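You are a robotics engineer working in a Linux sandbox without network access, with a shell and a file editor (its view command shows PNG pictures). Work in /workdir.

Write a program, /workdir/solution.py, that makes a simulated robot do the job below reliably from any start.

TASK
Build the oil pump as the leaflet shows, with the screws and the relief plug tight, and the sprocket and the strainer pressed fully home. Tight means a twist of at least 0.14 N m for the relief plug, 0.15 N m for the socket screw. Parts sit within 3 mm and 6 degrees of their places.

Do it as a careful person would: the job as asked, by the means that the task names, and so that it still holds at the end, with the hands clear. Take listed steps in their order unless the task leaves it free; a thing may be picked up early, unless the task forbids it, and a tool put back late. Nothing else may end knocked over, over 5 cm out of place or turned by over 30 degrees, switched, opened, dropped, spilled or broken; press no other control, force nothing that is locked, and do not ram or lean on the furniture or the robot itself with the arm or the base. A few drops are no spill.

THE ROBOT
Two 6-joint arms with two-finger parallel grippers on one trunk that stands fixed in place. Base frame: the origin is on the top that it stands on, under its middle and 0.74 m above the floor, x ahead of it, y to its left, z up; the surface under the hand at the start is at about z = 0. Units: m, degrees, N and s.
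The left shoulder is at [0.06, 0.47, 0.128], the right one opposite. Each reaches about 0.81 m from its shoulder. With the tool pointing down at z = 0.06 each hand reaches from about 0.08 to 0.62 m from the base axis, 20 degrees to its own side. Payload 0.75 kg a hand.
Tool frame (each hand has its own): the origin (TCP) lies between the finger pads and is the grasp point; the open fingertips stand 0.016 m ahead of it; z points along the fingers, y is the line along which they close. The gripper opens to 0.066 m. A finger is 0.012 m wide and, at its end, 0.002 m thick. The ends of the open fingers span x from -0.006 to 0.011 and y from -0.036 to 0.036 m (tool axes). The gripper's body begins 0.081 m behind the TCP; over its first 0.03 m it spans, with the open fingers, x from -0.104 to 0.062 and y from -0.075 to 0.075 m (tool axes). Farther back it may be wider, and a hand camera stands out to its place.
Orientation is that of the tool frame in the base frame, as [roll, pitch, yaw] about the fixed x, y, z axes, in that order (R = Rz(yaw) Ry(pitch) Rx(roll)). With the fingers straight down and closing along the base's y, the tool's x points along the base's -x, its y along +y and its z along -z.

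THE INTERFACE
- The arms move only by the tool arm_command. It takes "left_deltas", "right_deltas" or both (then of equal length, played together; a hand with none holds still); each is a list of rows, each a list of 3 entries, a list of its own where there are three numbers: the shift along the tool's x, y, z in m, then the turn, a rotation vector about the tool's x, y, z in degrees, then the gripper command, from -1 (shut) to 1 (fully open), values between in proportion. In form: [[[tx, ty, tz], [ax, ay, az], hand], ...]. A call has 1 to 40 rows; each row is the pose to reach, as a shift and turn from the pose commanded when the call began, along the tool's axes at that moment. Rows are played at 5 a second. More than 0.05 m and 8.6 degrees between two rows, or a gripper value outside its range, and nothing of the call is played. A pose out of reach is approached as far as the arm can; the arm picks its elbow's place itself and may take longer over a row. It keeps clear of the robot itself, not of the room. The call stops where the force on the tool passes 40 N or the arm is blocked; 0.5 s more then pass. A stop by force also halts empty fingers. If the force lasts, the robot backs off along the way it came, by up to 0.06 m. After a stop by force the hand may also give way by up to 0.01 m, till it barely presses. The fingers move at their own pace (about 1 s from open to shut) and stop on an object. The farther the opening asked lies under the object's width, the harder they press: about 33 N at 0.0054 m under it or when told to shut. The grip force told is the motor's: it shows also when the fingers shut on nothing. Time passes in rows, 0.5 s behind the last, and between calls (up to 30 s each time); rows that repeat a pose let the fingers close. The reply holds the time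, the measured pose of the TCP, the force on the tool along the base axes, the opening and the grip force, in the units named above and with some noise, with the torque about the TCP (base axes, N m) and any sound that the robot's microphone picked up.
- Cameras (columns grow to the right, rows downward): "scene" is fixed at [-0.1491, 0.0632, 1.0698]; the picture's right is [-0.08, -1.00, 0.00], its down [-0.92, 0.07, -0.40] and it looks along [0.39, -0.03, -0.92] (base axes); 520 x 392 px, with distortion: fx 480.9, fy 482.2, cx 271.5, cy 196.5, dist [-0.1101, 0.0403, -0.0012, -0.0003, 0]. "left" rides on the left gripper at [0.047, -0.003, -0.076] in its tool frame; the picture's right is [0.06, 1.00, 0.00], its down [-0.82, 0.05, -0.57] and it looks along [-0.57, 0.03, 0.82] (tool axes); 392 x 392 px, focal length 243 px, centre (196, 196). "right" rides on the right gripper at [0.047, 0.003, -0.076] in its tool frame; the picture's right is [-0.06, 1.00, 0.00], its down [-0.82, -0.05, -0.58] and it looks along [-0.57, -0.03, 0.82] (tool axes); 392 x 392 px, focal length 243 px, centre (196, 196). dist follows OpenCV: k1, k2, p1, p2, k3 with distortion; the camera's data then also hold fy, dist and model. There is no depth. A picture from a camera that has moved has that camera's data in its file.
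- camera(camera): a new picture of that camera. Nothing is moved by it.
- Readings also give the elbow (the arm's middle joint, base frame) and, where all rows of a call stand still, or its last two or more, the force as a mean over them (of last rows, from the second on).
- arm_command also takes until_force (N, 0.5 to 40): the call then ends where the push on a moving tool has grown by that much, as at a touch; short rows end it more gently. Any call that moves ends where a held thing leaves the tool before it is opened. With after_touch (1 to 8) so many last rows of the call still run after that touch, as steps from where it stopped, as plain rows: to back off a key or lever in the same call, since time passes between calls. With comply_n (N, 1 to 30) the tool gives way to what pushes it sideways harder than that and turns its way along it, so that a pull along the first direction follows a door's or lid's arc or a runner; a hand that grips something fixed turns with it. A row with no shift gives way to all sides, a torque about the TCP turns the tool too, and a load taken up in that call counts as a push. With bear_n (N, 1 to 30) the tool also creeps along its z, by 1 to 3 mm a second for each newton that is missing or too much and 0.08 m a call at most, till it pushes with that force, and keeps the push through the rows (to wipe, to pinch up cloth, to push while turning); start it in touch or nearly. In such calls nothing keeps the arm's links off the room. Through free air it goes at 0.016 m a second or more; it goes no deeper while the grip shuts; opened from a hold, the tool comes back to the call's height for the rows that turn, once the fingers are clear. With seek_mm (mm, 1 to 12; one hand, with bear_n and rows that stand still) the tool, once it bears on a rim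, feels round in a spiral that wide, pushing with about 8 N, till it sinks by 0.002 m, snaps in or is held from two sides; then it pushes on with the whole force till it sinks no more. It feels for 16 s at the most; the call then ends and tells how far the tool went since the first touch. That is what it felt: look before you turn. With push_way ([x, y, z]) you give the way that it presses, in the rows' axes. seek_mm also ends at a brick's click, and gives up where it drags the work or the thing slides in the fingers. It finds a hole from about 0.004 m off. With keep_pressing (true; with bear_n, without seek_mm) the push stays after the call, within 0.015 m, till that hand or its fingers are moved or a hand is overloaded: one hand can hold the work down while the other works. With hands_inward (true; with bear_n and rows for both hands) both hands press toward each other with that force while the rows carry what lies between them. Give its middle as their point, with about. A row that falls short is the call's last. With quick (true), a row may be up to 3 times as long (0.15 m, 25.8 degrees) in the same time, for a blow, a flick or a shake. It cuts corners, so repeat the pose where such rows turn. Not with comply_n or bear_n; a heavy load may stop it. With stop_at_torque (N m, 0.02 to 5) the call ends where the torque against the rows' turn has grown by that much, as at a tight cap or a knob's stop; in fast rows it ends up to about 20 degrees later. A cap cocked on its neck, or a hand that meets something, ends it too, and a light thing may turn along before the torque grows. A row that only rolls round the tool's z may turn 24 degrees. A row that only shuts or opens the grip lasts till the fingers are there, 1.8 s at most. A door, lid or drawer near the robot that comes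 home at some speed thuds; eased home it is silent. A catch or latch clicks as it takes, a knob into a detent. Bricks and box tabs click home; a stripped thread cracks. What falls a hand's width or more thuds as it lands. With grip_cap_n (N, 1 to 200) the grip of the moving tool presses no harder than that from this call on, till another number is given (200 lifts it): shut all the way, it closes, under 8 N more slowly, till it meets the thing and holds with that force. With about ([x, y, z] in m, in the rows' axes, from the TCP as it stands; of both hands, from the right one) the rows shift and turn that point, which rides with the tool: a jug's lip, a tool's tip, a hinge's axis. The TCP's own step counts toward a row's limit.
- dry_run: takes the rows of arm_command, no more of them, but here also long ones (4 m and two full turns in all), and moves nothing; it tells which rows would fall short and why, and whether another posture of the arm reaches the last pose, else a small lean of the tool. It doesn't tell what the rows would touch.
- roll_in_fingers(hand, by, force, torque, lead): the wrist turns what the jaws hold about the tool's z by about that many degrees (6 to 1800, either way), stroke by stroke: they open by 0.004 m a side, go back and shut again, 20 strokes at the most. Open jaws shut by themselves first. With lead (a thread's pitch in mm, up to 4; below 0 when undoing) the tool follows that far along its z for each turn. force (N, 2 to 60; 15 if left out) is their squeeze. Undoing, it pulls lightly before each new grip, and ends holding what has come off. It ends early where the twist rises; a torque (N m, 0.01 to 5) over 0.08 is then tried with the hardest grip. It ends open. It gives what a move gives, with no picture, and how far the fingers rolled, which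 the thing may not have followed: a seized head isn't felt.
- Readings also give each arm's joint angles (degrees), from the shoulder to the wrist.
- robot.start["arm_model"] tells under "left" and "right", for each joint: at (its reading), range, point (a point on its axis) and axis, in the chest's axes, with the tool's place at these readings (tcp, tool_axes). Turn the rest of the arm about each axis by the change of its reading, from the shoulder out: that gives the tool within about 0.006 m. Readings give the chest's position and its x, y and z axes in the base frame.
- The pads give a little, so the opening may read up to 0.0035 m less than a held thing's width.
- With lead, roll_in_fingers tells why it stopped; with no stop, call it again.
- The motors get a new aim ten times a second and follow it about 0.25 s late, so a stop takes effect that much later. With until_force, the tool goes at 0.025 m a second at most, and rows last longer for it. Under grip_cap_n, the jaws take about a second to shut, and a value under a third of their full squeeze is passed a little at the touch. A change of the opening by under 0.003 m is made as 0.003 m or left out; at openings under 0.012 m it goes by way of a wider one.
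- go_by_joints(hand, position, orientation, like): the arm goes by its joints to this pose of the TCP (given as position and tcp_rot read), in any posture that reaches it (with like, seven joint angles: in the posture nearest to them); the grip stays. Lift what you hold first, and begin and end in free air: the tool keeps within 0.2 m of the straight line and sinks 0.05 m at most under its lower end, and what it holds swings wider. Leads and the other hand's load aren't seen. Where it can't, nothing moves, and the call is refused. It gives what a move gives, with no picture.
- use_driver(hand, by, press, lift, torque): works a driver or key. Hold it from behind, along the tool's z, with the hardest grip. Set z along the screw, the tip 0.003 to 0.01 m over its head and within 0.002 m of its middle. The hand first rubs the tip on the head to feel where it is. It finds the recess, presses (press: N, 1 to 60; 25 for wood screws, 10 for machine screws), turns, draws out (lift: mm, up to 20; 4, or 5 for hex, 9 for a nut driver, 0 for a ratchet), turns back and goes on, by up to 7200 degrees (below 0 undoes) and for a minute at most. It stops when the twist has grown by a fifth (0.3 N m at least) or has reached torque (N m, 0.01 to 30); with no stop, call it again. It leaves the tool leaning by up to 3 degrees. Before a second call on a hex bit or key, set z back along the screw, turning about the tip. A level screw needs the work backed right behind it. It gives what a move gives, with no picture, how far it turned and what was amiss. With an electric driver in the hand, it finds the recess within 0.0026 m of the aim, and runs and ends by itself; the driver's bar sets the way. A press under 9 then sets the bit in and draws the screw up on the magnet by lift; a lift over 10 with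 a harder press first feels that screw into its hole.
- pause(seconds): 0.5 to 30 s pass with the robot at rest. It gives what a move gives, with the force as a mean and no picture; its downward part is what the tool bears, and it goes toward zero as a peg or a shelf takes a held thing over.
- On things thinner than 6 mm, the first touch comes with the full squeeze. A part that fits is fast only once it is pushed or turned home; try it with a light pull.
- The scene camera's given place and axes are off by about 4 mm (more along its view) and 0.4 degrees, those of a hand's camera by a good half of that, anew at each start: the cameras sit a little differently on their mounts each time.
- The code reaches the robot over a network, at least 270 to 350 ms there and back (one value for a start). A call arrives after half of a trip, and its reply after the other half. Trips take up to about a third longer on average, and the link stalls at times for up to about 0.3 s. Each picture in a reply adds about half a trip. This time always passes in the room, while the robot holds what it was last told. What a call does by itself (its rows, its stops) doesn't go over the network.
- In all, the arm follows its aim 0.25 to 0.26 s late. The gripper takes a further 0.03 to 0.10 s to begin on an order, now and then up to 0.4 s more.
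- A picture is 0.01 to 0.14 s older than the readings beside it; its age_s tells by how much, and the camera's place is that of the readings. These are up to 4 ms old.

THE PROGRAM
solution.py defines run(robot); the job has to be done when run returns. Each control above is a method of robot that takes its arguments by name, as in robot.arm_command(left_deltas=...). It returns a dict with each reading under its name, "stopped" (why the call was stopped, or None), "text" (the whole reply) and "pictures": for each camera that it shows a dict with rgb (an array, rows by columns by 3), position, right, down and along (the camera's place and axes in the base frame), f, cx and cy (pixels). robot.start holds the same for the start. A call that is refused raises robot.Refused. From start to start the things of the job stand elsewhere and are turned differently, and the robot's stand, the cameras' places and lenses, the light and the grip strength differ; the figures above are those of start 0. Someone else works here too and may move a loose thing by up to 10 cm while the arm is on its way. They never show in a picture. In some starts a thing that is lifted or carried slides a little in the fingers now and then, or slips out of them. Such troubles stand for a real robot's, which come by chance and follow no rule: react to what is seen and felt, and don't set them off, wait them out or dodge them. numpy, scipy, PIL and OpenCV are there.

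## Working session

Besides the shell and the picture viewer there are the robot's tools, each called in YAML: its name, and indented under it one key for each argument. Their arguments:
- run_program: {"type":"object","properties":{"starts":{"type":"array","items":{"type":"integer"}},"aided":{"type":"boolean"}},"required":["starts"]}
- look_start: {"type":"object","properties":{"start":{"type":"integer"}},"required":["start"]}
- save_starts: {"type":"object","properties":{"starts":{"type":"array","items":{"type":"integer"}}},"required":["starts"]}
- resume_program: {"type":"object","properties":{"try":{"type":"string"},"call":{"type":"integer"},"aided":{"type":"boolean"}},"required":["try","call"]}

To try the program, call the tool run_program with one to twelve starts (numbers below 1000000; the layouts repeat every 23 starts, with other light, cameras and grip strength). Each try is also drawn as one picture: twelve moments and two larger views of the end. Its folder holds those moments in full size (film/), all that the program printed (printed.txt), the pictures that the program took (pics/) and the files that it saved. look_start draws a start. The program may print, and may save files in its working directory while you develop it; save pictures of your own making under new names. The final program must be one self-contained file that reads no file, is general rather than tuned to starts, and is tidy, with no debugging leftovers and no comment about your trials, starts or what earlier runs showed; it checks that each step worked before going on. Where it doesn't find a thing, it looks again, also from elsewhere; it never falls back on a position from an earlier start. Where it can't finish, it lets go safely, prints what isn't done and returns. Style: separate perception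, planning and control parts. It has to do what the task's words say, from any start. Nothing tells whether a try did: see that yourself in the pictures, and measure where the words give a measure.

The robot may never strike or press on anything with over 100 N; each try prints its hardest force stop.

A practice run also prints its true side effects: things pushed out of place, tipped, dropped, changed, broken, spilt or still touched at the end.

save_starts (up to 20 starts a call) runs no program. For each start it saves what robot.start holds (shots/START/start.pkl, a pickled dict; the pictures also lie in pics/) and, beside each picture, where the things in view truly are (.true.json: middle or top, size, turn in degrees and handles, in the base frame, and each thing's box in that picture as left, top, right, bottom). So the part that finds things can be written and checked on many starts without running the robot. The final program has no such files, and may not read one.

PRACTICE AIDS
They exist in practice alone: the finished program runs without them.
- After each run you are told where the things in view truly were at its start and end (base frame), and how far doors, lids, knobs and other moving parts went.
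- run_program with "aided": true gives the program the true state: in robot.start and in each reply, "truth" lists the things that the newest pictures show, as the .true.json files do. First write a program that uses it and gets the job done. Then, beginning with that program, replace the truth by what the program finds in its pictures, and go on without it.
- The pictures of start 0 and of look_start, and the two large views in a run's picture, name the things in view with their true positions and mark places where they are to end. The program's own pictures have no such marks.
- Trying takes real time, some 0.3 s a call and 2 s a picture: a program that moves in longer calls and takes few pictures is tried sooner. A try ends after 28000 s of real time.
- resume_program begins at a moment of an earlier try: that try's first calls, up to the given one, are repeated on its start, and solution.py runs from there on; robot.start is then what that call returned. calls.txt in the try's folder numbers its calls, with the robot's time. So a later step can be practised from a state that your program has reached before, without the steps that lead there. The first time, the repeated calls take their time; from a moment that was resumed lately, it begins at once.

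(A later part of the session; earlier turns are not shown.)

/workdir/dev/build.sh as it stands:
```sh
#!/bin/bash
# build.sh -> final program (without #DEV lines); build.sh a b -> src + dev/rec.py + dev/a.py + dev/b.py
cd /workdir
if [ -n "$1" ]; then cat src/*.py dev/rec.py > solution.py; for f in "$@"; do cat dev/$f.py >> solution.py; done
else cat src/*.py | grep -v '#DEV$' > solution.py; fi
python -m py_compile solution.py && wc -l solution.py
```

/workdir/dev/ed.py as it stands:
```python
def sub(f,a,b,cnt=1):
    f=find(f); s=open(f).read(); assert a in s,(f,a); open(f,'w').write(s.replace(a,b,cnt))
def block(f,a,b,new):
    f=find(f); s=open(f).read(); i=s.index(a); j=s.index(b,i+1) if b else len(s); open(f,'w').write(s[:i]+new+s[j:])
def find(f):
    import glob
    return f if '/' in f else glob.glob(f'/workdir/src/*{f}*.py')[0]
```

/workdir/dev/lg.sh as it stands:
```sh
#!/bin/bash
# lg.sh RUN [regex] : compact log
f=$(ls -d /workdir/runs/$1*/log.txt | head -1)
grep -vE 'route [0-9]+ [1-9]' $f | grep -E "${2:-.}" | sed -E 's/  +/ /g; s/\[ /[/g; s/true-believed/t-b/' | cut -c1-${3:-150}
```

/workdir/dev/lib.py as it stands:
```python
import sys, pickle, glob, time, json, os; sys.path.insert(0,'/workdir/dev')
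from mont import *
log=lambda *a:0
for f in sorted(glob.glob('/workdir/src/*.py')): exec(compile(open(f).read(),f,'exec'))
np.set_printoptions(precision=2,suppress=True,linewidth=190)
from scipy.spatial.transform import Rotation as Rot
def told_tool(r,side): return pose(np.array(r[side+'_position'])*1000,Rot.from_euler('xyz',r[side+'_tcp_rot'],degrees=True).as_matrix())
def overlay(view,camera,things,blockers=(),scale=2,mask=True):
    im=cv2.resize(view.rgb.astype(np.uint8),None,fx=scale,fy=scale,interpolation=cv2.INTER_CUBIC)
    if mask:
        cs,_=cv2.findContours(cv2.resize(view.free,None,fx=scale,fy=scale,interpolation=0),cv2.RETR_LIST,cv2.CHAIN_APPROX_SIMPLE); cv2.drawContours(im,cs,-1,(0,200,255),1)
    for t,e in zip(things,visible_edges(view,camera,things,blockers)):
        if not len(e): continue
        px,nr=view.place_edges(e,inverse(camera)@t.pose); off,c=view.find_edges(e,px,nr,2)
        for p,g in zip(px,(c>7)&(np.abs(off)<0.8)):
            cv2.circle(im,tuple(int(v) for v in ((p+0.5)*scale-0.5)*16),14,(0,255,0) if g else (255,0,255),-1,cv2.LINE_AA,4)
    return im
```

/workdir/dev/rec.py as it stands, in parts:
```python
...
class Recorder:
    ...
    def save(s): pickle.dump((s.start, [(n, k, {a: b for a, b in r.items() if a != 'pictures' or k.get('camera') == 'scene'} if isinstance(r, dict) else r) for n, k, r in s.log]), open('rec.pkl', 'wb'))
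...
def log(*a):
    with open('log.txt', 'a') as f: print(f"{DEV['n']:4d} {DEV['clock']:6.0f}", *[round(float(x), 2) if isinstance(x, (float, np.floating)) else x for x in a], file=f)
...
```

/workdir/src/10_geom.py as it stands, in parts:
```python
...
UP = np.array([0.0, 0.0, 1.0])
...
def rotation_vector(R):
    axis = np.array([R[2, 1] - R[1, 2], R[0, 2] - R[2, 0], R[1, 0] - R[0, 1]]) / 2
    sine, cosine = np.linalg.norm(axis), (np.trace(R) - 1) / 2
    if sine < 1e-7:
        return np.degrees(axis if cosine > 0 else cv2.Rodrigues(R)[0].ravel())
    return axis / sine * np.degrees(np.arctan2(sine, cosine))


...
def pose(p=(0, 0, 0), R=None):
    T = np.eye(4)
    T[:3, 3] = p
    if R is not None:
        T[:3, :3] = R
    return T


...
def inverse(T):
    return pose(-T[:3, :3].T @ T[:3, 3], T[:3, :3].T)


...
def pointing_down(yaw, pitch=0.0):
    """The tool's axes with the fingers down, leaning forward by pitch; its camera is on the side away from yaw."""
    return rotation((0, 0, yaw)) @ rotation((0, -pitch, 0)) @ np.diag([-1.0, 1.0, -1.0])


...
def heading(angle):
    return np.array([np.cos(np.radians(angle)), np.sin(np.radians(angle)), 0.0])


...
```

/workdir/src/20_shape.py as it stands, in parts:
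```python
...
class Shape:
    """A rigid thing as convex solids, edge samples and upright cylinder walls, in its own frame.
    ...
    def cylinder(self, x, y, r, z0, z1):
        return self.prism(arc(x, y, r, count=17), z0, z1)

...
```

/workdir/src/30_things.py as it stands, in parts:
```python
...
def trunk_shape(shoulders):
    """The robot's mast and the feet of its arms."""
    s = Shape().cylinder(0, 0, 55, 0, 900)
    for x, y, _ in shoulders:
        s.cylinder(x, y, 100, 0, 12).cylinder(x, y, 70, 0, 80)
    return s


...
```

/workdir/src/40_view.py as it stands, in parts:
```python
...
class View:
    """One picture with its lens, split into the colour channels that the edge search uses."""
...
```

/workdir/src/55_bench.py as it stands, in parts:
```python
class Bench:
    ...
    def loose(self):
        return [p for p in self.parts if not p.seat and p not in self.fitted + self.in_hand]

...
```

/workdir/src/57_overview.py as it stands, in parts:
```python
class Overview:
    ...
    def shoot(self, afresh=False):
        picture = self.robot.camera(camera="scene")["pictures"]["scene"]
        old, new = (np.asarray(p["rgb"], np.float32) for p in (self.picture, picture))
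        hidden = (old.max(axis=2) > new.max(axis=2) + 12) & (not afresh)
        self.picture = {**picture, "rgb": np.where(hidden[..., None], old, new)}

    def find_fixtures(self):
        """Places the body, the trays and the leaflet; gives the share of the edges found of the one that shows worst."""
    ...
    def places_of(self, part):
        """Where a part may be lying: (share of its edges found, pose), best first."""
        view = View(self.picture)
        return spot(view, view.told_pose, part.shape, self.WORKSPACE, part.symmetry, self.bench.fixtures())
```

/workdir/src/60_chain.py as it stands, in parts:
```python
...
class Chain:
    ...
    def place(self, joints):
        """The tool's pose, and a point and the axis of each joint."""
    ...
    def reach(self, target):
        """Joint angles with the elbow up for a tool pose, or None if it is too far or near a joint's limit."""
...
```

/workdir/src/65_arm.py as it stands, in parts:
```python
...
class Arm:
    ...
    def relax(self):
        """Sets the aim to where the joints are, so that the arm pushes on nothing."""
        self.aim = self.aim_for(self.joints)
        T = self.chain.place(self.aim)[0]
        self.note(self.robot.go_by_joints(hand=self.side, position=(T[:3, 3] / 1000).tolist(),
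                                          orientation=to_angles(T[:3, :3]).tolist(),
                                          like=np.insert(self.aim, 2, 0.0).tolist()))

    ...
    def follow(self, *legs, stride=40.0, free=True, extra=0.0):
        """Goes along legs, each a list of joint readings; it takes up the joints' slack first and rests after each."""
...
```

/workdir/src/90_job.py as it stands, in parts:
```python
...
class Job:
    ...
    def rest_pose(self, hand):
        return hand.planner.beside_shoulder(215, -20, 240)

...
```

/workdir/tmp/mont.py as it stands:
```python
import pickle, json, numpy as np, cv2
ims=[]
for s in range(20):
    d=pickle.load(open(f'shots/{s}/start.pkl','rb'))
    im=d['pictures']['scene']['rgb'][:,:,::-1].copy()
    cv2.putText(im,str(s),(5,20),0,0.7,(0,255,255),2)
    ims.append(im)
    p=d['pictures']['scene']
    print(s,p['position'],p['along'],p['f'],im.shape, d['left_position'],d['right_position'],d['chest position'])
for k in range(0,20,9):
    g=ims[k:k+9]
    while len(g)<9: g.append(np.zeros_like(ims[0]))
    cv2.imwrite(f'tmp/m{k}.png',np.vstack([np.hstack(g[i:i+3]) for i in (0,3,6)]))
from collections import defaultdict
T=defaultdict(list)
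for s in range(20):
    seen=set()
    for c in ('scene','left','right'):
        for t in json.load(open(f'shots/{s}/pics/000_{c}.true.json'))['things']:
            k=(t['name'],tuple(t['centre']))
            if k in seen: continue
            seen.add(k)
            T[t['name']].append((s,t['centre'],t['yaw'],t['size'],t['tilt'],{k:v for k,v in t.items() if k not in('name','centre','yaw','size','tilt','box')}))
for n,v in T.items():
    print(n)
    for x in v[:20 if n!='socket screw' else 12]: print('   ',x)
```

View /workdir/tmp/a.png

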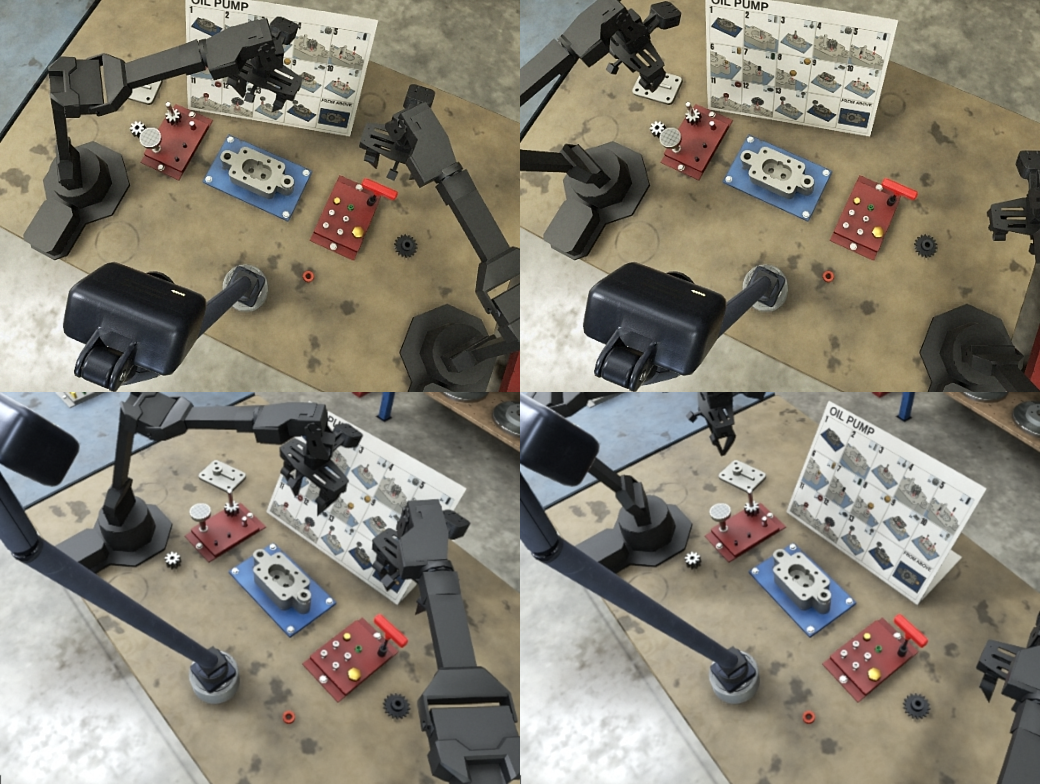

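```bash
cd /workdir && cat > tmp/s.py <<'E'
exec(open('/workdir/dev/lib.py').read())
class R:
    def __init__(s,st,pics): s.start=st; s.p=list(pics)
    def camera(s,camera): return s.p.pop(0)
for run in sys.argv[1:]:
    st,L=pickle.load(open(glob.glob(f'/workdir/runs/{run}/rec.pkl')[0],'rb'))
    r=R(st,[r for n,k,r in L if k.get('camera')=='scene'])
    job=Job(r); ov=job.overview; ov.shoot(); sh=ov.find_fixtures()
    tr={t['name']:np.array(t['centre'])*1000 for x in [st]+[r for n,k,r in L if isinstance(r,dict)] for t in x.get('truth',[])[::-1]} if 0 else {}
    for x in [st]+[r for n,k,r in L[:120] if isinstance(r,dict)]:
        for t in x.get('truth',[]): tr.setdefault(t['name'],np.array(t['centre'])*1000)
    print(run,round(sh,2),View(ov.picture).told_pose[:3,3])
    for p in job.bench.loose():
        t=tr.get({'cover':'pump cover','sprocket':'chain sprocket'}.get(p.name,p.name),np.zeros(3))
        print('  ',p.name,t[:2],[(round(s,2),int(np.linalg.norm(T[:2,3]-t[:2]))) for s,T in ov.places_of(p)[:4]])
E
python tmp/s.py 037_start1 037_start2; python - <<'E'
import sys; sys.path.insert(0,'/workdir/dev')
from ed import *
sub('30_things','s = Shape().cylinder(0, 0, 55, 0, 900)','s = Shape().cylinder(0, 0, 50, 0, 90).cylinder(0, 0, 24, 0, 900)')
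E
python tmp/s.py 037_start1 037_start2 037_start0 037_start4 037_start5 037_start6
```

```text
037_start1 0.71 [ -96.4 -107.  1083.8]
   idler gear [238. 421.] [(0.35, 500), (0.33, 490), (0.28, 523), (0.26, 441)]
   cover [349. 493.] [(0.22, 467), (0.21, 467), (0.17, 343), (0.12, 436)]
   shaft seal [  87. -115.] [(1.0, 6), (1.0, 6), (1.0, 6), (1.0, 6)]
   sprocket [ 249. -295.] [(0.47, 6), (0.29, 245), (0.16, 541), (0.1, 112)]
037_start2 0.66 [-154.  -389.8  939.6]
   idler gear [ 97. 317.] [(0.44, 326), (0.4, 344), (0.37, 327), (0.31, 543)]
   cover [366. 489.] [(0.9, 5), (0.74, 5), (0.44, 23), (0.37, 11)]
   shaft seal [  67. -157.] [(1.0, 8), (1.0, 7), (1.0, 7), (0.15, 295)]
   sprocket [ 252. -278.] [(0.46, 9), (0.41, 814), (0.24, 762), (0.23, 737)]
037_start1 0.71 [ -96.4 -107.  1083.8]
   idler gear [238. 421.] [(0.95, 3), (0.53, 124), (0.35, 500), (0.3, 11)]
   cover [349. 493.] [(0.27, 152), (0.26, 305), (0.26, 161), (0.19, 174)]
   shaft seal [  87. -115.] [(1.0, 6), (1.0, 6), (1.0, 6), (1.0, 6)]
   sprocket [ 249. -295.] [(0.47, 6), (0.42, 719), (0.29, 245), (0.27, 825)]
037_start2 0.66 [-154.  -389.8  939.6]
   idler gear [ 97. 317.] [(0.4, 344), (0.4, 281), (0.33, 290), (0.31, 543)]
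   cover [366. 489.] [(0.92, 5), (0.8, 6), (0.44, 23), (0.27, 12)]
   shaft seal [  67. -157.] [(1.0, 8), (1.0, 7), (1.0, 7), (0.15, 295)]
   sprocket [ 252. -278.] [(0.46, 9), (0.4, 814), (0.23, 737), (0.22, 790)]
037_start0 0.64 [-149.1   63.2 1069.8]
   idler gear [292. 488.] [(0.95, 15), (0.39, 181), (0.32, 109), (0.32, 97)]
   cover [413. 411.] [(0.67, 17), (0.57, 16), (0.37, 37), (0.33, 19)]
   shaft seal [ 222. -250.] [(1.0, 13), (1.0, 13), (1.0, 13), (0.93, 13)]
   sprocket [ 246. -318.] [(0.57, 13), (0.35, 795), (0.23, 679), (0.2, 722)]
037_start4 0.81 [-101.6  -28.3 1103.4]
   idler gear [304. 412.] [(0.92, 11), (0.34, 160), (0.33, 107), (0.33, 92)]
   cover [418. 444.] [(0.93, 12), (0.74, 12), (0.42, 36), (0.36, 16)]
   shaft seal [  94. -134.] [(1.0, 11), (1.0, 11), (1.0, 11), (1.0, 11)]
   sprocket [ 296. -305.] [(0.5, 13), (0.38, 718), (0.24, 784), (0.21, 730)]
037_start5 0.74 [ -45.5 -579.1  922.1]
   idler gear [ 60. 337.] [(0.52, 5), (0.42, 328), (0.42, 304), (0.41, 280)]
   cover [333. 437.] [(0.9, 3), (0.76, 3), (0.76, 3), (0.4, 29)]
   shaft seal [   8. -170.] [(1.0, 2), (1.0, 2), (0.63, 410), (0.56, 410)]
   sprocket [ 251. -352.] [(0.3, 832), (0.27, 831), (0.26, 742), (0.25, 743)]
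037_start6 0.54 [-145.2  783.8  771.6]
   idler gear [189. 471.] [(0.98, 11), (0.38, 335), (0.3, 518), (0.3, 494)]
   cover [294. 493.] [(0.99, 12), (0.75, 12), (0.46, 11), (0.41, 29)]
   shaft seal [  76. -243.] [(0.59, 170), (0.48, 281), (0.11, 278), (0.0, 279)]
   sprocket [ 304. -313.] [(0.35, 790), (0.33, 17), (0.29, 19), (0.29, 14)]
```

```bash
cd /workdir && python - <<'E'
exec(open('dev/lib.py').read())
import re
for f in sorted(glob.glob('runs/03*/rec.pkl')):
    st,L=pickle.load(open(f,'rb'))
    for i,(n,k,r) in enumerate(L):
        if isinstance(r,dict) and 'out of reach' in r['text']:
            side='left' if 'left hand out' in r['text'] else 'right'
            print(f[5:15],i,side,np.array(r[side+'_position'])*1000,r[side+'_tcp_rot'],r[side+'_joint angles'],re.search(r'as far as the arm can: (.*)',r['text']).group(1)[:170])
st,L=pickle.load(open('runs/037_start5/rec.pkl','rb'))
for n,k,r in L[-8:]:
    if isinstance(r,dict) and 'left_position' in r: print(np.array(r['left_position'])*1000,r['left_tcp_rot'],r['left_joint angles'],r['left_opening'])
print(st['arm_model']['left']['range'], np.array(st['arm_model']['left']['point'])*1000)
print([l for l in st['text'].split('\n') if 'allow' in l], list(st.keys()))
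E
dev/lg.sh 037_start5 . | grep -E 'idler gear|!|line_up' | tail -8
```

```text
037_start1 93 right [  40.6 -404.2  136.2] [175.5, -9.4, -95.0] [90.7, -52.5, 0.0, 147.4, 5.4, 94.1, 6.0] row 18 (row 18: the arm would meet the robot's body; short by 0.02 m and 1.0 degrees)
037_start1 124 left [ 50.8 401.2 131.6] [-178.9, -9.2, 94.3] [91.7, -51.6, 0.0, 147.8, 2.0, 92.9, 6.0] row 13 (row 13: the arm would meet the robot's body; short by 0.016 m and 3.0 degrees)
037_start1 286 right [  43.2 -398.6  130.6] [176.2, -9.2, -96.0] [90.1, -51.1, 0.0, 147.9, 4.8, 92.0, 6.1] row 16 (row 16: the arm would meet the robot's body; short by 0.003 m and 1.0 degrees)
037_start1 317 left [ 49.3 403.9 132.4] [-178.9, -9.3, 93.5] [92.8, -52.1, 0.0, 147.8, 2.2, 93.5, 6.4] row 13 (row 13: the arm would meet the robot's body; short by 0.012 m and 2.0 degrees)
037_start1 323 left [ 68.5 538.8 126.6] [-179.2, -8.5, -91.4] [-86.4, -52.0, 0.0, 148.8, 1.2, 91.6, 2.2] row 15 (row 15: the arm would meet the robot's body; short by 0.01 m and 5.0 degrees)
037_start2 100 right [  36.5 -409.8  139.6] [174.7, -10.3, -94.1] [91.6, -53.3, 0.0, 147.1, 6.3, 95.9, 6.3] row 11 (row 11: the arm would meet the robot's body; short by 0.013 m and 4.0 degrees)
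037_start2 277 right [  40.7 -403.7  136. ] [174.8, -9.7, -96.8] [88.5, -52.4, 0.0, 147.4, 6.1, 94.2, 5.6] row 12 (row 12: the arm would meet the robot's body; short by 0.01 m and 3.0 degrees)
037_start2 308 left [ 51.7 408.3 135.8] [-176.1, -10.3, 93.3] [85.6, -52.5, 0.0, 147.5, 3.8, 95.5, -0.7] row 13 (row 13: the arm would meet the robot's body; short by 0.025 m and 5.0 degrees)
037_start2 314 left [ 70.7 532.9 134.1] [-177.7, -11.9, -90.0] [-88.5, -50.5, 0.0, 147.3, 2.6, 95.1, 1.7] row 14 (row 14: the arm would meet the robot's body; short by 0.007 m and 3.0 degrees)
037_start4 715 left [238.9 139.5  84.4] [179.6, 0.7, -55.8] [61.4, 9.4, 0.0, 106.3, 0.5, 64.9, -174.6] row 2 (row 2: joint 6 at its end (1 is at the shoulder); short by 0.001 m and 9.0 degrees)
037_start5 99 right [  71.  -405.1  134.4] [-175.2, -9.8, -93.9] [92.0, -51.7, 0.0, 147.5, -3.8, 94.4, 5.5] row 11 (row 11: the arm would meet the robot's body; short by 0.008 m and 3.0 degrees)
037_start5 128 left [ 71.2 335.   53.6] [176.4, -1.3, 82.1] [90.7, -33.9, 0.0, 155.5, -4.3, 59.3, -5.0] row 4 (row 4: the arm would meet the robot's body; short by 0.003 m and 0.0 degrees)
037_start5 131 left [ 72.3 341.   53.9] [176.6, -3.1, 82.4] [90.3, -33.7, 0.0, 155.4, -4.3, 61.1, -5.2] row 2 (row 2: the arm would meet the robot's body; short by 0.006 m and 0.0 degrees)
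037_start5 132 left [ 72.3 340.8  54. ] [176.6, -3.1, 82.4] [90.3, -33.7, 0.0, 155.4, -4.3, 61.1, -5.2] row 1 (row 1: the arm would meet the robot's body; short by 0.013 m and 2.0 degrees)
037_start5 133 left [ 72.3 340.6  54.1] [176.6, -3.1, 82.4] [90.3, -33.7, 0.0, 155.3, -4.3, 61.1, -5.2] row 1 (row 1: the arm would meet the robot's body; short by 0.013 m and 2.0 degrees)
037_start5 134 left [ 72.3 340.5  54.2] [176.6, -3.0, 82.4] [90.3, -33.7, 0.0, 155.3, -4.3, 61.1, -5.2] row 1 (row 1: the arm would meet the robot's body; short by 0.014 m and 2.0 degrees)
037_start5 135 left [ 72.3 340.5  54.2] [176.6, -3.0, 82.4] [90.3, -33.7, 0.0, 155.3, -4.3, 61.1, -5.2] row 1 (row 1: the arm would meet the robot's body; short by 0.013 m and 2.0 degrees)
037_start5 136 left [ 72.3 340.4  54.3] [176.6, -3.0, 82.4] [90.3, -33.7, 0.0, 155.3, -4.3, 61.1, -5.2] row 1 (row 1: the arm would meet the robot's body; short by 0.014 m and 2.0 degrees)
037_start5 137 left [ 72.3 340.3  54.3] [176.6, -3.0, 82.4] [90.3, -33.7, 0.0, 155.3, -4.3, 61.1, -5.2] row 1 (row 1: the arm would meet the robot's body; short by 0.014 m and 2.0 degrees)
037_start5 138 left [ 72.3 340.2  54.4] [176.6, -3.0, 82.4] [90.3, -33.7, 0.0, 155.3, -4.3, 61.1, -5.2] row 1 (row 1: the arm would meet the robot's body; short by 0.014 m and 2.0 degrees)
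[ 72.3 340.8  54. ] [176.6, -3.1, 82.4] [90.3, -33.7, 0.0, 155.4, -4.3, 61.1, -5.2] 0.0496
[ 72.3 340.6  54.1] [176.6, -3.1, 82.4] [90.3, -33.7, 0.0, 155.3, -4.3, 61.1, -5.2] 0.0496
[ 72.3 340.5  54.2] [176.6, -3.0, 82.4] [90.3, -33.7, 0.0, 155.3, -4.3, 61.1, -5.2] 0.0496
[ 72.3 340.5  54.2] [176.6, -3.0, 82.4] [90.3, -33.7, 0.0, 155.3, -4.3, 61.1, -5.2] 0.0496
[ 72.3 340.4  54.3] [176.6, -3.0, 82.4] [90.3, -33.7, 0.0, 155.3, -4.3, 61.1, -5.2] 0.0496
[ 72.3 340.3  54.3] [176.6, -3.0, 82.4] [90.3, -33.7, 0.0, 155.3, -4.3, 61.1, -5.2] 0.0496
[ 72.3 340.2  54.4] [176.6, -3.0, 82.4] [90.3, -33.7, 0.0, 155.3, -4.3, 61.1, -5.2] 0.0496
[[-175.0, 175.0], [-104.0, 70.0], [0.0, 0.0], [2.0, 178.0], [-175.0, 175.0], [-105.0, 126.0], [-175.0, 175.0]] [[ 60.  470.  -48. ]
 [ 60.  470.    0. ]
 [ 60.  470.    0. ]
 [100.7 470.1 303.2]
 [299.6 470.6 323.5]
 [399.1 470.9 333.6]
 [397.6 470.7 228.9]]
[] ['stopped', 'text', 'clock', 'left_position', 'left_tcp_rot', 'left_ft_force', 'left_torque', 'left_opening', 'left_finger_force', 'left_joint angles', 'left_elbow', 'right_position', 'right_tcp_rot', 'right_ft_force', 'right_torque', 'right_opening', 'right_finger_force', 'right_joint angles', 'right_elbow', 'chest position', 'chest axes', 'truth', 'pictures', 'arm_model']
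 133 287 ! left {} None left hand out of reach, approached as far as the arm can: row 1 (row 1: the arm would meet the robot's body; short by 0.013 m 
 134 288 ! left {} None left hand out of reach, approached as far as the arm can: row 1 (row 1: the arm would meet the robot's body; short by 0.013 m 
 135 289 ! left {} None left hand out of reach, approached as far as the arm can: row 1 (row 1: the arm would meet the robot's body; short by 0.014 m 
 136 290 ! left {} None left hand out of reach, approached as far as the arm can: row 1 (row 1: the arm would meet the robot's body; short by 0.013 m 
 137 291 ! left {} None left hand out of reach, approached as far as the arm can: row 1 (row 1: the arm would meet the robot's body; short by 0.014 m 
 138 292 ! left {} None left hand out of reach, approached as far as the arm can: row 1 (row 1: the arm would meet the robot's body; short by 0.014 m 
 138 292 line_up 8 [-1.11 -7.65 -11.76 -1.49 0.25 -0.42]
 139 294 ! left {} it is far from its aim left hand out of reach, approached as far as the arm can: row 1 (row 1: the arm would meet the robot's body;
```

```bash
cd /workdir
cat > dev/e3.py <<'E'
def experiment(robot):
    job = Job(robot); out = []
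    for hand in job.hands: hand.arm.relax()
    for hand in job.hands: hand.arm.follow([hand.arm.chain.reach(job.rest_pose(hand))])
    def ask(hand, tag, poses):
        arm = hand.arm; back = inverse(arm.chain.place(arm.aim)[0]); rows = []
        for T in poses:
            S = back @ T; rows.append([(S[:3, 3] / 1000).tolist(), rotation_vector(S[:3, :3]).tolist(), 0.5])
        try: t = robot.dry_run(**{hand.side + '_deltas': rows})['text']
        except robot.Refused as e: t = 'REFUSED ' + str(e)
        out.append((tag, poses, t))
    L, R = job.hands
    sh = L.arm.chain.points[1] * (1, 1, 0)
    for bearing in (-80, -20):
        for z in (22, 60, 130):
            for rel in range(-150, 151, 30):
                ask(L, ('own', bearing, z, rel), [pose(sh + r * heading(bearing) + UP * z, pointing_down(bearing + rel)) for r in range(260, 49, -10)])
    for bearing in (-90, -45):
        for z in (22, 130):
            for rel in range(-150, 151, 30):
                ask(R, ('mast', bearing, z, rel), [pose(r * heading(bearing) + UP * z, pointing_down(90 + rel)) for r in range(240, 29, -10)])
    pickle.dump(out, open('dry.pkl', 'wb'))
E
dev/build.sh e3
```

```text
1896 solution.py
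```

run_program:
  starts: [5]
  aided: true

```text
start 5: the program ran to its end; ended at 47 s after 114 calls; force stops 0; side effects: none; picture: runs/038_start5/film.png
truly, at the start (base frame, m): idler pin middle [0.25, 0.245, 0.023], turned -90.0 degrees; drive gear middle [0.25, 0.299, 0.05], turned -90.0 degrees; idler gear middle [0.06, 0.337, 0.012], turned -66.0 degrees; relief piston middle [0.225, -0.154, 0.015], turned -90.0 degrees; relief spring middle [0.225, -0.19, 0.015], turned -90.0 degrees; pump cover middle [0.333, 0.437, 0.014], turned -97.0 degrees; shaft seal middle [0.008, -0.17, 0.005], turned -128.0 degrees; relief plug middle [0.175, -0.228, 0.019], turned -90.0 degrees; chain sprocket middle [0.251, -0.352, 0.009], turned -124.0 degrees; oil strainer middle [0.16, 0.3, 0.044], turned -90.0 degrees; socket screw middle [0.157, -0.19, 0.018], turned -90.0 degrees; socket screw middle [0.157, -0.154, 0.018], turned -90.0 degrees; socket screw middle [0.191, -0.19, 0.018], turned -90.0 degrees; socket screw middle [0.191, -0.154, 0.018], turned -90.0 degrees; hex key middle [0.257, -0.228, 0.07], turned -90.0 degrees; leaflet middle [0.437, 0.118, 0.133], turned -82.0 degrees
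truly, at the end (base frame, m): idler pin middle [0.25, 0.245, 0.023], turned -90.0 degrees; drive gear middle [0.25, 0.299, 0.05], turned -90.0 degrees; idler gear middle [0.06, 0.337, 0.012], turned -66.0 degrees; relief piston middle [0.225, -0.154, 0.015], turned -90.0 degrees; relief spring middle [0.225, -0.19, 0.015], turned -90.0 degrees; pump cover middle [0.333, 0.437, 0.014], turned -97.0 degrees; shaft seal middle [0.008, -0.17, 0.005], turned -128.0 degrees; relief plug middle [0.175, -0.228, 0.019], turned -90.0 degrees; chain sprocket middle [0.251, -0.352, 0.009], turned -124.0 degrees; oil strainer middle [0.16, 0.3, 0.044], turned -90.0 degrees; socket screw middle [0.157, -0.19, 0.018], turned -90.0 degrees; socket screw middle [0.157, -0.154, 0.018], turned -90.0 degrees; socket screw middle [0.191, -0.19, 0.018], turned -90.0 degrees; socket screw middle [0.191, -0.154, 0.018], turned -90.0 degrees; hex key middle [0.257, -0.228, 0.07], turned -90.0 degrees; leaflet middle [0.437, 0.118, 0.133], turned -82.0 degrees
```

```bash
cd /workdir && python - <<'E'
import pickle,re,numpy as np
o=pickle.load(open('runs/038_start5/dry.pkl','rb'))
print(o[5][2][:700]); print('...'); print(o[-3][2][:500])
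E
```

```text
left hand would fall short: row 14, 15, 16, 17, 18, 19, 20, 21, 22 (row 14: the arm would meet the robot's body; short by 0.004 m and 0.0 degrees; no clear posture reaches the last pose from here)
...
right hand would fall short: row 20, 21, 22 (row 20: the arm would meet the robot's body; short by 0.013 m and 0.0 degrees; no clear posture reaches the last pose from here; it does with the tool turned by [15.0, 0.0, 0.0] degrees about the base axes)
```

```bash
cd /workdir && python - <<'E'
import pickle,re,numpy as np
o=pickle.load(open('runs/038_start5/dry.pkl','rb'))
rows={}
for (kind,b,z,rel),poses,t in o:
    m=re.search(r'fall short: row ([\d, ]+) \(row \d+: ([^;]*);',t)
    if m:
        k=[int(x) for x in m.group(1).split(',')]; c=(60,470) if kind=='own' else (0,0)
        # first row of the final run of short rows
        j=k[-1]
        while j-1 in k: j-=1
        v=f"{np.linalg.norm(poses[j-1][:2,3]-c):4.0f}"+('b' if 'body' in m.group(2) else 'j' if 'joint' in m.group(2) else '?')
    else: v='  - ' if 'REFUSED' not in t else ' ref'
    rows.setdefault((kind,b,z),[]).append(v)
print(' '*20,*[f'{r:5d}' for r in range(-150,151,30)])
for k,v in rows.items(): print(f'{str(k):20s}',*v)
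E
```

```text
                      -150  -120   -90   -60   -30     0    30    60    90   120   150
('own', -80, 22)      260j  160b  160b  160b  150b  130b  150b  160b  160b  160b  150b
('own', -80, 60)      260j  150b  150b  150b  140b  120b  140b  150b  150b  150b  140b
('own', -80, 130)     260j   80b   80b   80b   70b   50b   70b   80b   90b   80b   70b
('own', -20, 22)      140b  170b  170b  170b  160b  130b  150b  170b  170b  170b  160b
('own', -20, 60)      130b  160b  160b  160b  140b  120b  130b  160b  160b  160b  140b
('own', -20, 130)      60b   80b   80b   80b   70b   50b   70b   80b   80b   80b   70b
('mast', -90, 22)      70b  100b  100b  100b   70b  130b  110b  100b  100b  240j  240j
('mast', -90, 130)     60b   50b   70b   80b   70b   40b  120b   70b   70b  240j  240j
('mast', -45, 22)      70b   80b   90b  100b  100b   90b  110b  120b   90b  240j  240j
('mast', -45, 130)     30b   40b   30b   60b   60b   50b   -    90b   50b  240j  240j
```

```bash
cd /workdir && ls -la tmp/lf*.png && python - <<'E'
from PIL import Image
import glob
for f in glob.glob('/workdir/tmp/lf*.png'): print(f,Image.open(f).size)
E
```

```text
-rw-r--r-- 1 agent agent 2585949 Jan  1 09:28 tmp/lf0.png
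-rw-r--r-- 1 agent agent 2601509 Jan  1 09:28 tmp/lf1.png
-rw-r--r-- 1 agent agent 2526388 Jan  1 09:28 tmp/lf2.png
/workdir/tmp/lf1.png (1893, 1110)
/workdir/tmp/lf2.png (1893, 1110)
/workdir/tmp/lf0.png (1893, 1110)
```

```bash
cd /workdir && python - <<'E'
from PIL import Image
ims=[Image.open(f'/workdir/tmp/lf{i}.png').convert('RGB') for i in range(3)]
o=Image.new('RGB',(1000,600))
o.paste(ims[0].resize((500,293)),(0,0)); o.paste(ims[1].resize((500,293)),(0,300)); o.paste(ims[2].resize((500,293)),(500,0))
o.save('/workdir/tmp/a.png')
E
```

```text
(no output)
```

View /workdir/tmp/a.png

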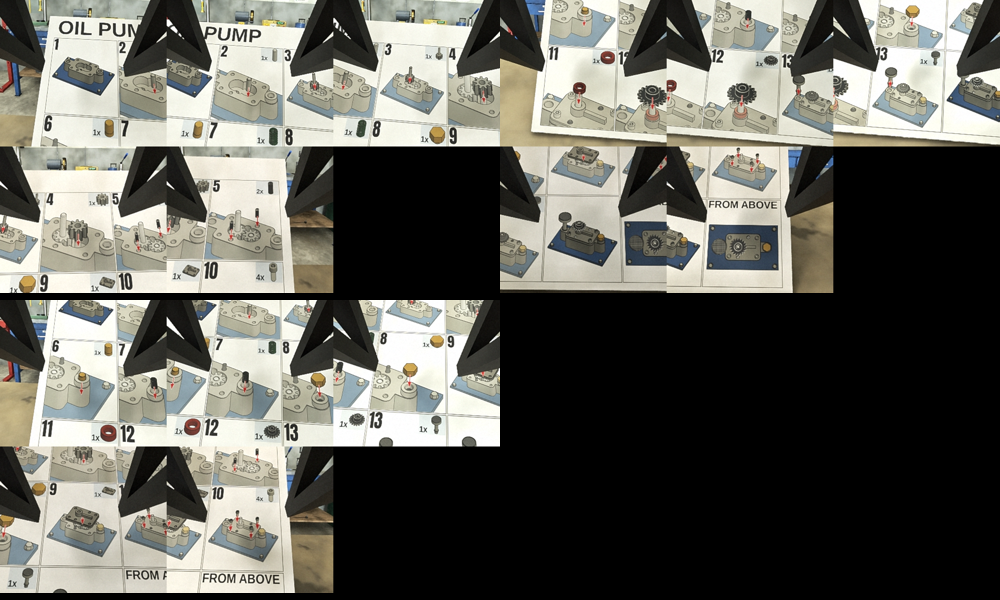

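```bash
cd /workdir && for s in 0 4; do dev/lg.sh 037_start$s '^ *[0-9]+ +[0-9]+ {5,}[a-z]+.* z |OVER|TWIST|lowered' 400 | sed -E 's/ yaw .*tilt/ tilt/; s/t-b \[[^]]*\]//' | awk '{$1="";$2="";print}' | cut -c1-120 | grep -v lowered; done; python - <<'E'
import re
for s in (0,4):
    L=open(f'/workdir/runs/037_start{s}/log.txt').read()
    print(s,'sought',len(re.findall('sought',L)),'dipped',len(re.findall(r'dipped \d',L)),'again',len(re.findall('dipped again',L)))
    print([(m[0],m[1]) for m in re.findall(r'CHECKPOINT (.*) call (\d+)',L)])
E
```

```text
  left tray 0.79 134 [-1.29 2.35 -0.01 -0. -0. 0.4 ] z -0.07
  left tray 0.91 115 [0.21 -0.93 0.02 -0. -0. -0.22] z -0.05
  right tray 0.95 186 [-0.73 -2.71 -0.01 0. -0. -0.11] z -0.07
  right tray 0.92 96 [0.1 0.44 0.01 0. -0. 0.12] z -0.06
  idler pin 0.5 30 [-0.34 -0.36 0.47 0.16 -0.07 -0.04] z 14.3 tilt 0 z [0.014, 0.051]
  drive gear 0.9 179 [0.2 -0.14 0.9 -0.08 -0.12 1.27] z 14.71 tilt 0 z [0.014, 0.106]
  idler gear 0.99 154 [0.39 0.32 -0.04 -0.01 0.01 -0.01] z -0.11 tilt 0 z [0.0, 0.024]
  idler gear 0.96 130 [0.14 0.01 1.95 -0.01 0.05 0.78] z 28.78 tilt 0 z [0.028, 0.052]
  dowel 1 0.6 18 [0.05 -0.03 1.4 0. 0.02 -0. ] z 42.55 tilt 0 z [0.042, 0.066]
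  OVER dowel 1 0.4
  dowel 1 0.57 17 [-0.02 -0.06 0.54 0.01 0. -0. ] z 41.69 tilt 1 z [0.041, 0.065]
  dowel 2 0.59 19 [-0.29 -0.34 2.13 0.09 -0.04 -0.01] z 43.22 tilt 2 z [0.041, 0.065]
  OVER dowel 2 0.81
  dowel 2 0.6 18 [-0.21 -0.15 1.01 0.06 -0.07 -0.01] z 42.11 tilt 0 z [0.041, 0.065]
  relief piston 0.0 0 [0. 0. 0. 0. 0. 0.] z 13.87 tilt 0 z [0.014, 0.036]
  relief spring 0.0 0 [0. 0. 0. 0. 0. 0.] z 35.87 tilt 0 z [0.036, 0.057]
  relief plug 0.5 24 [-0.28 -0.18 -0.52 0.05 -0.09 -0.36] z 61.35 tilt 0 z [0.062, 0.082]
  TWIST relief plug 0.27
  cover 0.69 195 [0.12 0.05 0. -0.07 -0.03 -0.04] z 0.09 tilt 0 z [0.0, 0.027]
  cover 0.64 161 [0.18 -0.18 0.4 -0.7 0.1 0.11] z 51.73 tilt 0 z [0.052, 0.079]
  screw 1 0.78 28 [-0.26 -0.07 0.16 0.04 -0.13 0.01] z 49.43 tilt 0 z [0.05, 0.078]
  screw 2 0.69 25 [-0.09 0.12 -1.25 -0.08 -0.04 0.02] z 48.13 tilt 0 z [0.05, 0.078]
  screw 3 0.83 30 [-0.25 -0.24 -0.82 0.11 -0.12 -0.01] z 48.51 tilt 0 z [0.05, 0.078]
  screw 4 0.86 31 [0.23 0.23 -0.41 -0.11 0.11 0.01] z 48.91 tilt 0 z [0.05, 0.078]
  TWIST screw 1 0.25
  TWIST screw 2 0.22
  TWIST screw 3 0.24
  TWIST screw 4 0.22
  shaft seal 0.97 29 [-0.01 0.38 -0. -0. 0. 0. ] z -0.04 tilt 0 z [0.0, 0.009]
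  shaft seal 1.0 30 [0. 0.17 -1.24 -0.02 0. 0. ] z 77.97 tilt 3 z [0.079, 0.089]
  OVER shaft seal 0.52
  shaft seal 0.5 11 [0. 0.02 -0.84 -0.01 0.01 0. ] z 78.38 tilt 0 z [0.079, 0.088]
  sprocket 0.62 77 [0.1 -0.33 0.04 -0. 0. -0.01] z 0.1 tilt 0 z [0.0, 0.018]
  sprocket 0.67 84 [0.02 -0.16 -0.48 0.05 -0.02 0.42] z 88.64 tilt 0 z [0.09, 0.108]
  OVER sprocket 0.09
  sprocket 0.35 45 [0.17 0.05 -0.62 -0.03 0.05 -1.01] z 88.49 tilt 0 z [0.089, 0.107]
  strainer 0.93 63 [-0.02 -0.15 0.55 0.17 -0.08 -0.03] z 38.33 tilt 0 z [0.038, 0.118]
  left tray 0.89 153 [-0.75 -0.41 -0. -0. -0. 0.21] z -0.01
  left tray 0.88 105 [0.23 -0.8 0.03 -0. -0. -0.18] z 0.01
  right tray 1.0 189 [-0. 0.22 -0.01 0. -0. -0.07] z 0.02
  right tray 0.94 102 [0.24 0.45 0.01 0. -0. 0.2 ] z 0.03
  idler pin 0.48 29 [-0.12 -0.25 -0.16 0.12 -0.02 0.02] z 13.92 tilt 0 z [0.014, 0.051]
  drive gear 0.87 172 [0.15 -0.04 1.66 -0.39 0.04 0.6 ] z 15.75 tilt 0 z [0.014, 0.106]
  idler gear 0.98 152 [0.03 0.1 -0.05 -0. 0.01 -0.04] z -0.11 tilt 0 z [0.0, 0.024]
  idler gear 0.99 135 [0.23 -0.03 1.03 0.01 0.09 -0.96] z 28.12 tilt 0 z [0.028, 0.052]
  dowel 1 0.69 25 [0.18 -0.18 3.8 -0.01 0.07 0. ] z 45.14 tilt 1 z [0.044, 0.069]
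  OVER dowel 1 -0.3
  dowel 1 0.53 16 [-0.01 0.03 0.06 -0.06 -0.01 -0. ] z 41.4 tilt 0 z [0.041, 0.065]
  dowel 2 0.75 27 [0.08 -0.25 5.28 0.08 0.06 0.03] z 46.73 tilt 3 z [0.044, 0.069]
  OVER dowel 2 0.06
  dowel 2 0.57 16 [0.04 -0.05 1.86 0.01 0.03 0. ] z 43.3 tilt 1 z [0.041, 0.065]
  relief piston 0.0 0 [0. 0. 0. 0. 0. 0.] z 14.09 tilt 0 z [0.014, 0.036]
  relief spring 0.0 0 [0. 0. 0. 0. 0. 0.] z 36.09 tilt 0 z [0.036, 0.057]
  relief plug 0.71 34 [0.07 0.09 0.9 -0.04 0.03 1.34] z 62.99 tilt 0 z [0.062, 0.082]
  TWIST relief plug 0.34
  cover 0.69 196 [-0.05 0.67 -0. -0.09 -0.02 0.1 ] z 0.22 tilt 0 z [0.0, 0.027]
  cover 0.69 174 [-0.01 0.13 0.69 -0.74 0.1 -0.07] z 52.28 tilt 0 z [0.052, 0.079]
  screw 1 0.86 31 [-0.06 -0.18 -1.1 0.09 -0.03 0.03] z 48.54 tilt 0 z [0.05, 0.078]
  screw 2 0.67 24 [-0. 0.1 -1.35 -0.07 0. -0.02] z 48.19 tilt 0 z [0.049, 0.077]
  screw 3 0.72 26 [-0.18 0.19 -0.71 -0.09 -0.09 -0.03] z 48.82 tilt 0 z [0.05, 0.078]
  screw 4 0.83 30 [0.19 0.03 -1.46 -0.01 0.09 -0. ] z 48.17 tilt 0 z [0.05, 0.078]
  TWIST screw 1 0.16
  TWIST screw 2 0.0
  self.hands[0].turn_down(part)) #DEV
0 sought 3 dipped 18 again 1
[('prep', '32'), ('idler pin', '58'), ('drive gear', '88'), ('idler gear', '112'), ('dowel 1', '155'), ('dowel 2', '197'), ('relief piston', '225'), ('relief spring', '254'), ('relief plug', '276'), ('plug tight', '317'), ('cover', '356'), ('screw 1', '384'), ('screw 2', '413'), ('screw 3', '438'), ('screw 4', '468'), ('screws tight', '758'), ('shaft seal', '815'), ('sprocket', '863'), ('strainer', '892')]
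4 sought 2 dipped 15 again 1
[('prep', '32'), ('idler pin', '59'), ('drive gear', '94'), ('idler gear', '117'), ('dowel 1', '162'), ('dowel 2', '202'), ('relief piston', '225'), ('relief spring', '247'), ('relief plug', '271'), ('plug tight', '313'), ('cover', '340'), ('screw 1', '364'), ('screw 2', '394'), ('screw 3', '420'), ('screw 4', '452')]
```

```bash
cd /workdir && dev/lg.sh 037_start4 . 170 | awk '$1>=452' | grep -E 'wound|stroke [0-9]|TWIST|!|turning' | sed -E 's/stopped in row ([0-9]+) \(left hand\): (.{22}).*/row \1 \2/; s/\{[^}]*\}//' | cut -c1-130 | head -64
```

```text
 454 937 turning screw 1 330.0
 464 959 stroke 329.55 open 11.8 twist 0.02 z 48.5
 469 974 stroke 329.81 open 10.6 twist 0.04 z 47.35
 476 990 stroke 329.96 open 12.2 twist 0.08 z 46.21
 482 1005 stroke 329.07 open 10.6 twist 0.05 z 45.06
 488 1020 stroke 329.75 open 12.2 twist 0.08 z 43.92
 494 1036 stroke 330.04 open 10.6 twist 0.04 z 42.77
 501 1052 ! left  row 15 the torque grew by the
 505 1057 ! left  row 2 the held thing left th
 506 1058 wound [0. 0.13 0.18] open 0.0
 507 1059 stroke 294.39 open 0.0 twist 0.04 z 42
 516 1076 wound [0.] open 0.0
 526 1095 wound [0.] open 0.0
 536 1115 wound [0.] open 0.0
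 546 1135 wound [0.] open 0.0
 549 1145 TWIST screw 1 0.16
 549 1145 turning screw 2 330.0
 561 1168 stroke 329.44 open 10.6 twist 0.05 z 48.39
 570 1188 stroke 329.31 open 12.2 twist 0.07 z 47.25
 575 1201 stroke 329.76 open 10.6 twist 0.04 z 46.1
 580 1214 stroke 329.77 open 12.2 twist 0.04 z 44.96
 588 1232 stroke 329.42 open 10.6 twist 0.03 z 43.81
 594 1246 stroke 329.74 open 12.2 twist 0.03 z 42.67
 603 1265 ! left  row 12 the torque grew by the
 605 1267 ! left  row 1 the held thing left th
 606 1268 wound [0.] open 0.0
 607 1270 stroke 213.09 open 0.0 twist -0.01 z 42
 617 1290 ! left  row 14 the torque grew by the
 618 1291 wound [0.] open 0.0
 619 1292 stroke 260.08 open 0.0 twist -0.03 z 42
 629 1312 ! left  row 14 the torque grew by the
 630 1313 wound [0.] open 0.0
 631 1314 stroke 258.04 open 0.0 twist 0.01 z 42
 641 1334 ! left  row 14 the torque grew by the
 642 1336 wound [0.] open 0.0
 643 1337 stroke 257.91 open 0.0 twist -0.04 z 42
 653 1357 ! left  row 14 the torque grew by the
 654 1358 wound [0.] open 0.0
 655 1359 stroke 265.56 open 0.0 twist -0.0 z 42
 657 1363 TWIST screw 2 0.0
 657 1363 turning screw 3 330.0
 668 1391 stroke 329.35 open 12.2 twist 0.04 z 48.4
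 674 1406 stroke 329.44 open 11.5 twist 0.08 z 47.25
 682 1423 stroke 329.27 open 12.2 twist 0.0 z 46.11
 688 1438 stroke 329.39 open 10.6 twist 0.09 z 44.96
 695 1454 stroke 329.89 open 12.2 twist 0.05 z 43.82
 702 1471 stroke 329.22 open 11.5 twist -0.01 z 42.68
 708 1486 ! left  row 15 the held thing left th
 709 1488 wound [0.] open 0.0
 710 1488 stroke 319.04 open 0.0 twist 0.0 z 42
 712 1492 ! left  row 9 the force on the tool 
 715 1499 ! left  None stops so far: 1, the hardest at 46 N
 716 1501 ! left  it is far from its aim left hand out of reach, approached as far as the arm can: row 2 (row 2: joint 6 at its en
 log("TWIST", part.name, self.hands[0].turn_down(part)) #DEV
```

```bash
cd /workdir && dev/lg.sh 037_start4 . 110 | awk '$1>=594 && $1<=631' | grep -vE '!' ; python - <<'E'
exec(open('dev/lib.py').read())
st,L=pickle.load(open('runs/037_start4/rec.pkl','rb'))
for i in list(range(599,619)):
    n,k,r=L[i]
    if 'left_position' in r: print(i,n[:6],len(k.get('left_deltas',[])),np.array(r['left_position'])*1000,r['left_tcp_rot'],r['left_ft_force'],r['left_torque'][2],r['left_opening'],r['left_finger_force'],[t['foot_top_z'] for t in r.get('truth',[]) if t['name']=='socket screw' and t['centre'][0]<.24 and t['centre'][1]<.06 and t['centre'][1]>0])
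E
```

```text
 594 1246 stroke 329.74 open 12.2 twist 0.03 z 42.67
 601 1260 line_up 5 [-1.03 -0.04 0.52 0.38 -0.08 -0.17]
 606 1268 wound [0.] open 0.0
 607 1270 stroke 213.09 open 0.0 twist -0.01 z 42
 610 1274 look#115 (0.8, 382) [-0.18 -0.22 -0.08 0.03 0.01 0.02] 
 615 1284 line_up 5 [17.41 4.82 0. 0.7 -0.79 0.84]
 618 1291 wound [0.] open 0.0
 619 1292 stroke 260.08 open 0.0 twist -0.03 z 42
 622 1297 look#116 (0.81, 397) [0.08 -0.08 -0.01 0.01 -0. 0.03] 
 627 1307 line_up 5 [16.96 3.45 -1.43 0.02 -1.01 1.07]
 630 1313 wound [0.] open 0.0
 631 1314 stroke 258.04 open 0.0 twist 0.01 z 42
599 arm_co 4 [223.3  46.8  81.4] [179.1, -1.8, -79.3] [0.6, -3.0, -1.0] -0.01 0.017 0.1 [[0.043, 0.071]]
600 arm_co 4 [223.5  47.3  81.4] [179.3, -1.7, -79.2] [0.4, -1.1, -1.3] 0.05 0.017 0.1 [[0.043, 0.071]]
601 arm_co 2 [222.4  47.   81.2] [179.3, -1.7, -79.4] [1.9, -4.5, 0.8] -0.01 0.0115 32.5 [[0.043, 0.071]]
602 arm_co 16 [224.3  49.9  80.7] [-179.9, 1.4, 68.9] [-1.8, 5.3, 3.0] -0.11 0.0112 32.8 [[0.042, 0.07]]
603 go_by_ 0 [224.7  50.4  80.7] [-179.9, 1.3, 68.6] [1.2, 0.3, 1.2] -0.08 0.0106 32.4 [[0.042, 0.07]]
604 arm_co 2 [225.5  55.8  80.2] [-179.1, 0.6, 68.7] [-1.0, 2.1, -1.4] 0.01 0.0 24.9 [[0.042, 0.07]]
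605 go_by_ 0 [226.1  56.2  80.2] [-178.9, 0.6, 68.6] [0.9, -1.5, -0.6] 0.01 0.0 24.7 [[0.042, 0.07]]
606 go_by_ 0 [226.1  56.2  80.3] [-178.9, 0.7, 68.6] [0.7, -2.2, -0.2] -0.01 0.0 25.0 [[0.042, 0.07]]
607 arm_co 2 [226.9  56.2  80.4] [-178.8, 0.8, 68.5] [0.3, -1.2, -1.2] -0.05 0.017 0.1 [[0.042, 0.07]]
608 arm_co 11 [205.3  46.5  82.1] [177.8, -0.8, -81.4] [-5.5, -8.4, 2.4] -0.13 0.0157 0.1 [[0.042, 0.07]]
610 arm_co 5 [205.3  45.   82.3] [178.2, -1.0, -79.9] [-6.4, 1.0, 6.8] 0.12 0.0157 0.1 [[0.042, 0.07]]
611 arm_co 5 [205.4  44.2  82.2] [178.2, -1.3, -80.1] [-6.0, 0.2, 5.4] 0.08 0.0157 0.1 [[0.042, 0.07]]
612 arm_co 5 [205.5  43.5  82.3] [178.4, -1.5, -80.0] [-6.6, 3.3, 4.8] 0.11 0.0157 0.1 [[0.042, 0.07]]
613 arm_co 5 [205.5  43.3  82.3] [178.5, -1.6, -80.5] [-7.0, -0.5, 2.9] 0.02 0.0157 0.1 [[0.042, 0.07]]
614 arm_co 5 [205.4  42.7  82.3] [178.5, -1.9, -80.2] [-5.9, -1.7, 3.5] -0.02 0.016 0.1 [[0.042, 0.07]]
615 arm_co 2 [214.2  45.2  82.4] [178.8, -2.1, -79.6] [-3.0, -0.5, -0.7] 0.0 0.0 26.0 [[0.042, 0.07]]
616 arm_co 16 [213.6  53.1  82.9] [180.0, 1.3, 20.3] [-2.7, 5.7, -0.7] -0.03 0.0 25.3 [[0.042, 0.07]]
617 go_by_ 0 [213.4  53.3  83.1] [-179.9, 1.3, 20.3] [-0.7, 2.1, -1.9] 0.02 0.0 25.7 [[0.042, 0.07]]
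618 go_by_ 0 [213.5  53.3  83.2] [-179.9, 1.3, 20.3] [-0.7, 1.2, -1.2] -0.03 0.0 25.7 [[0.042, 0.07]]
```

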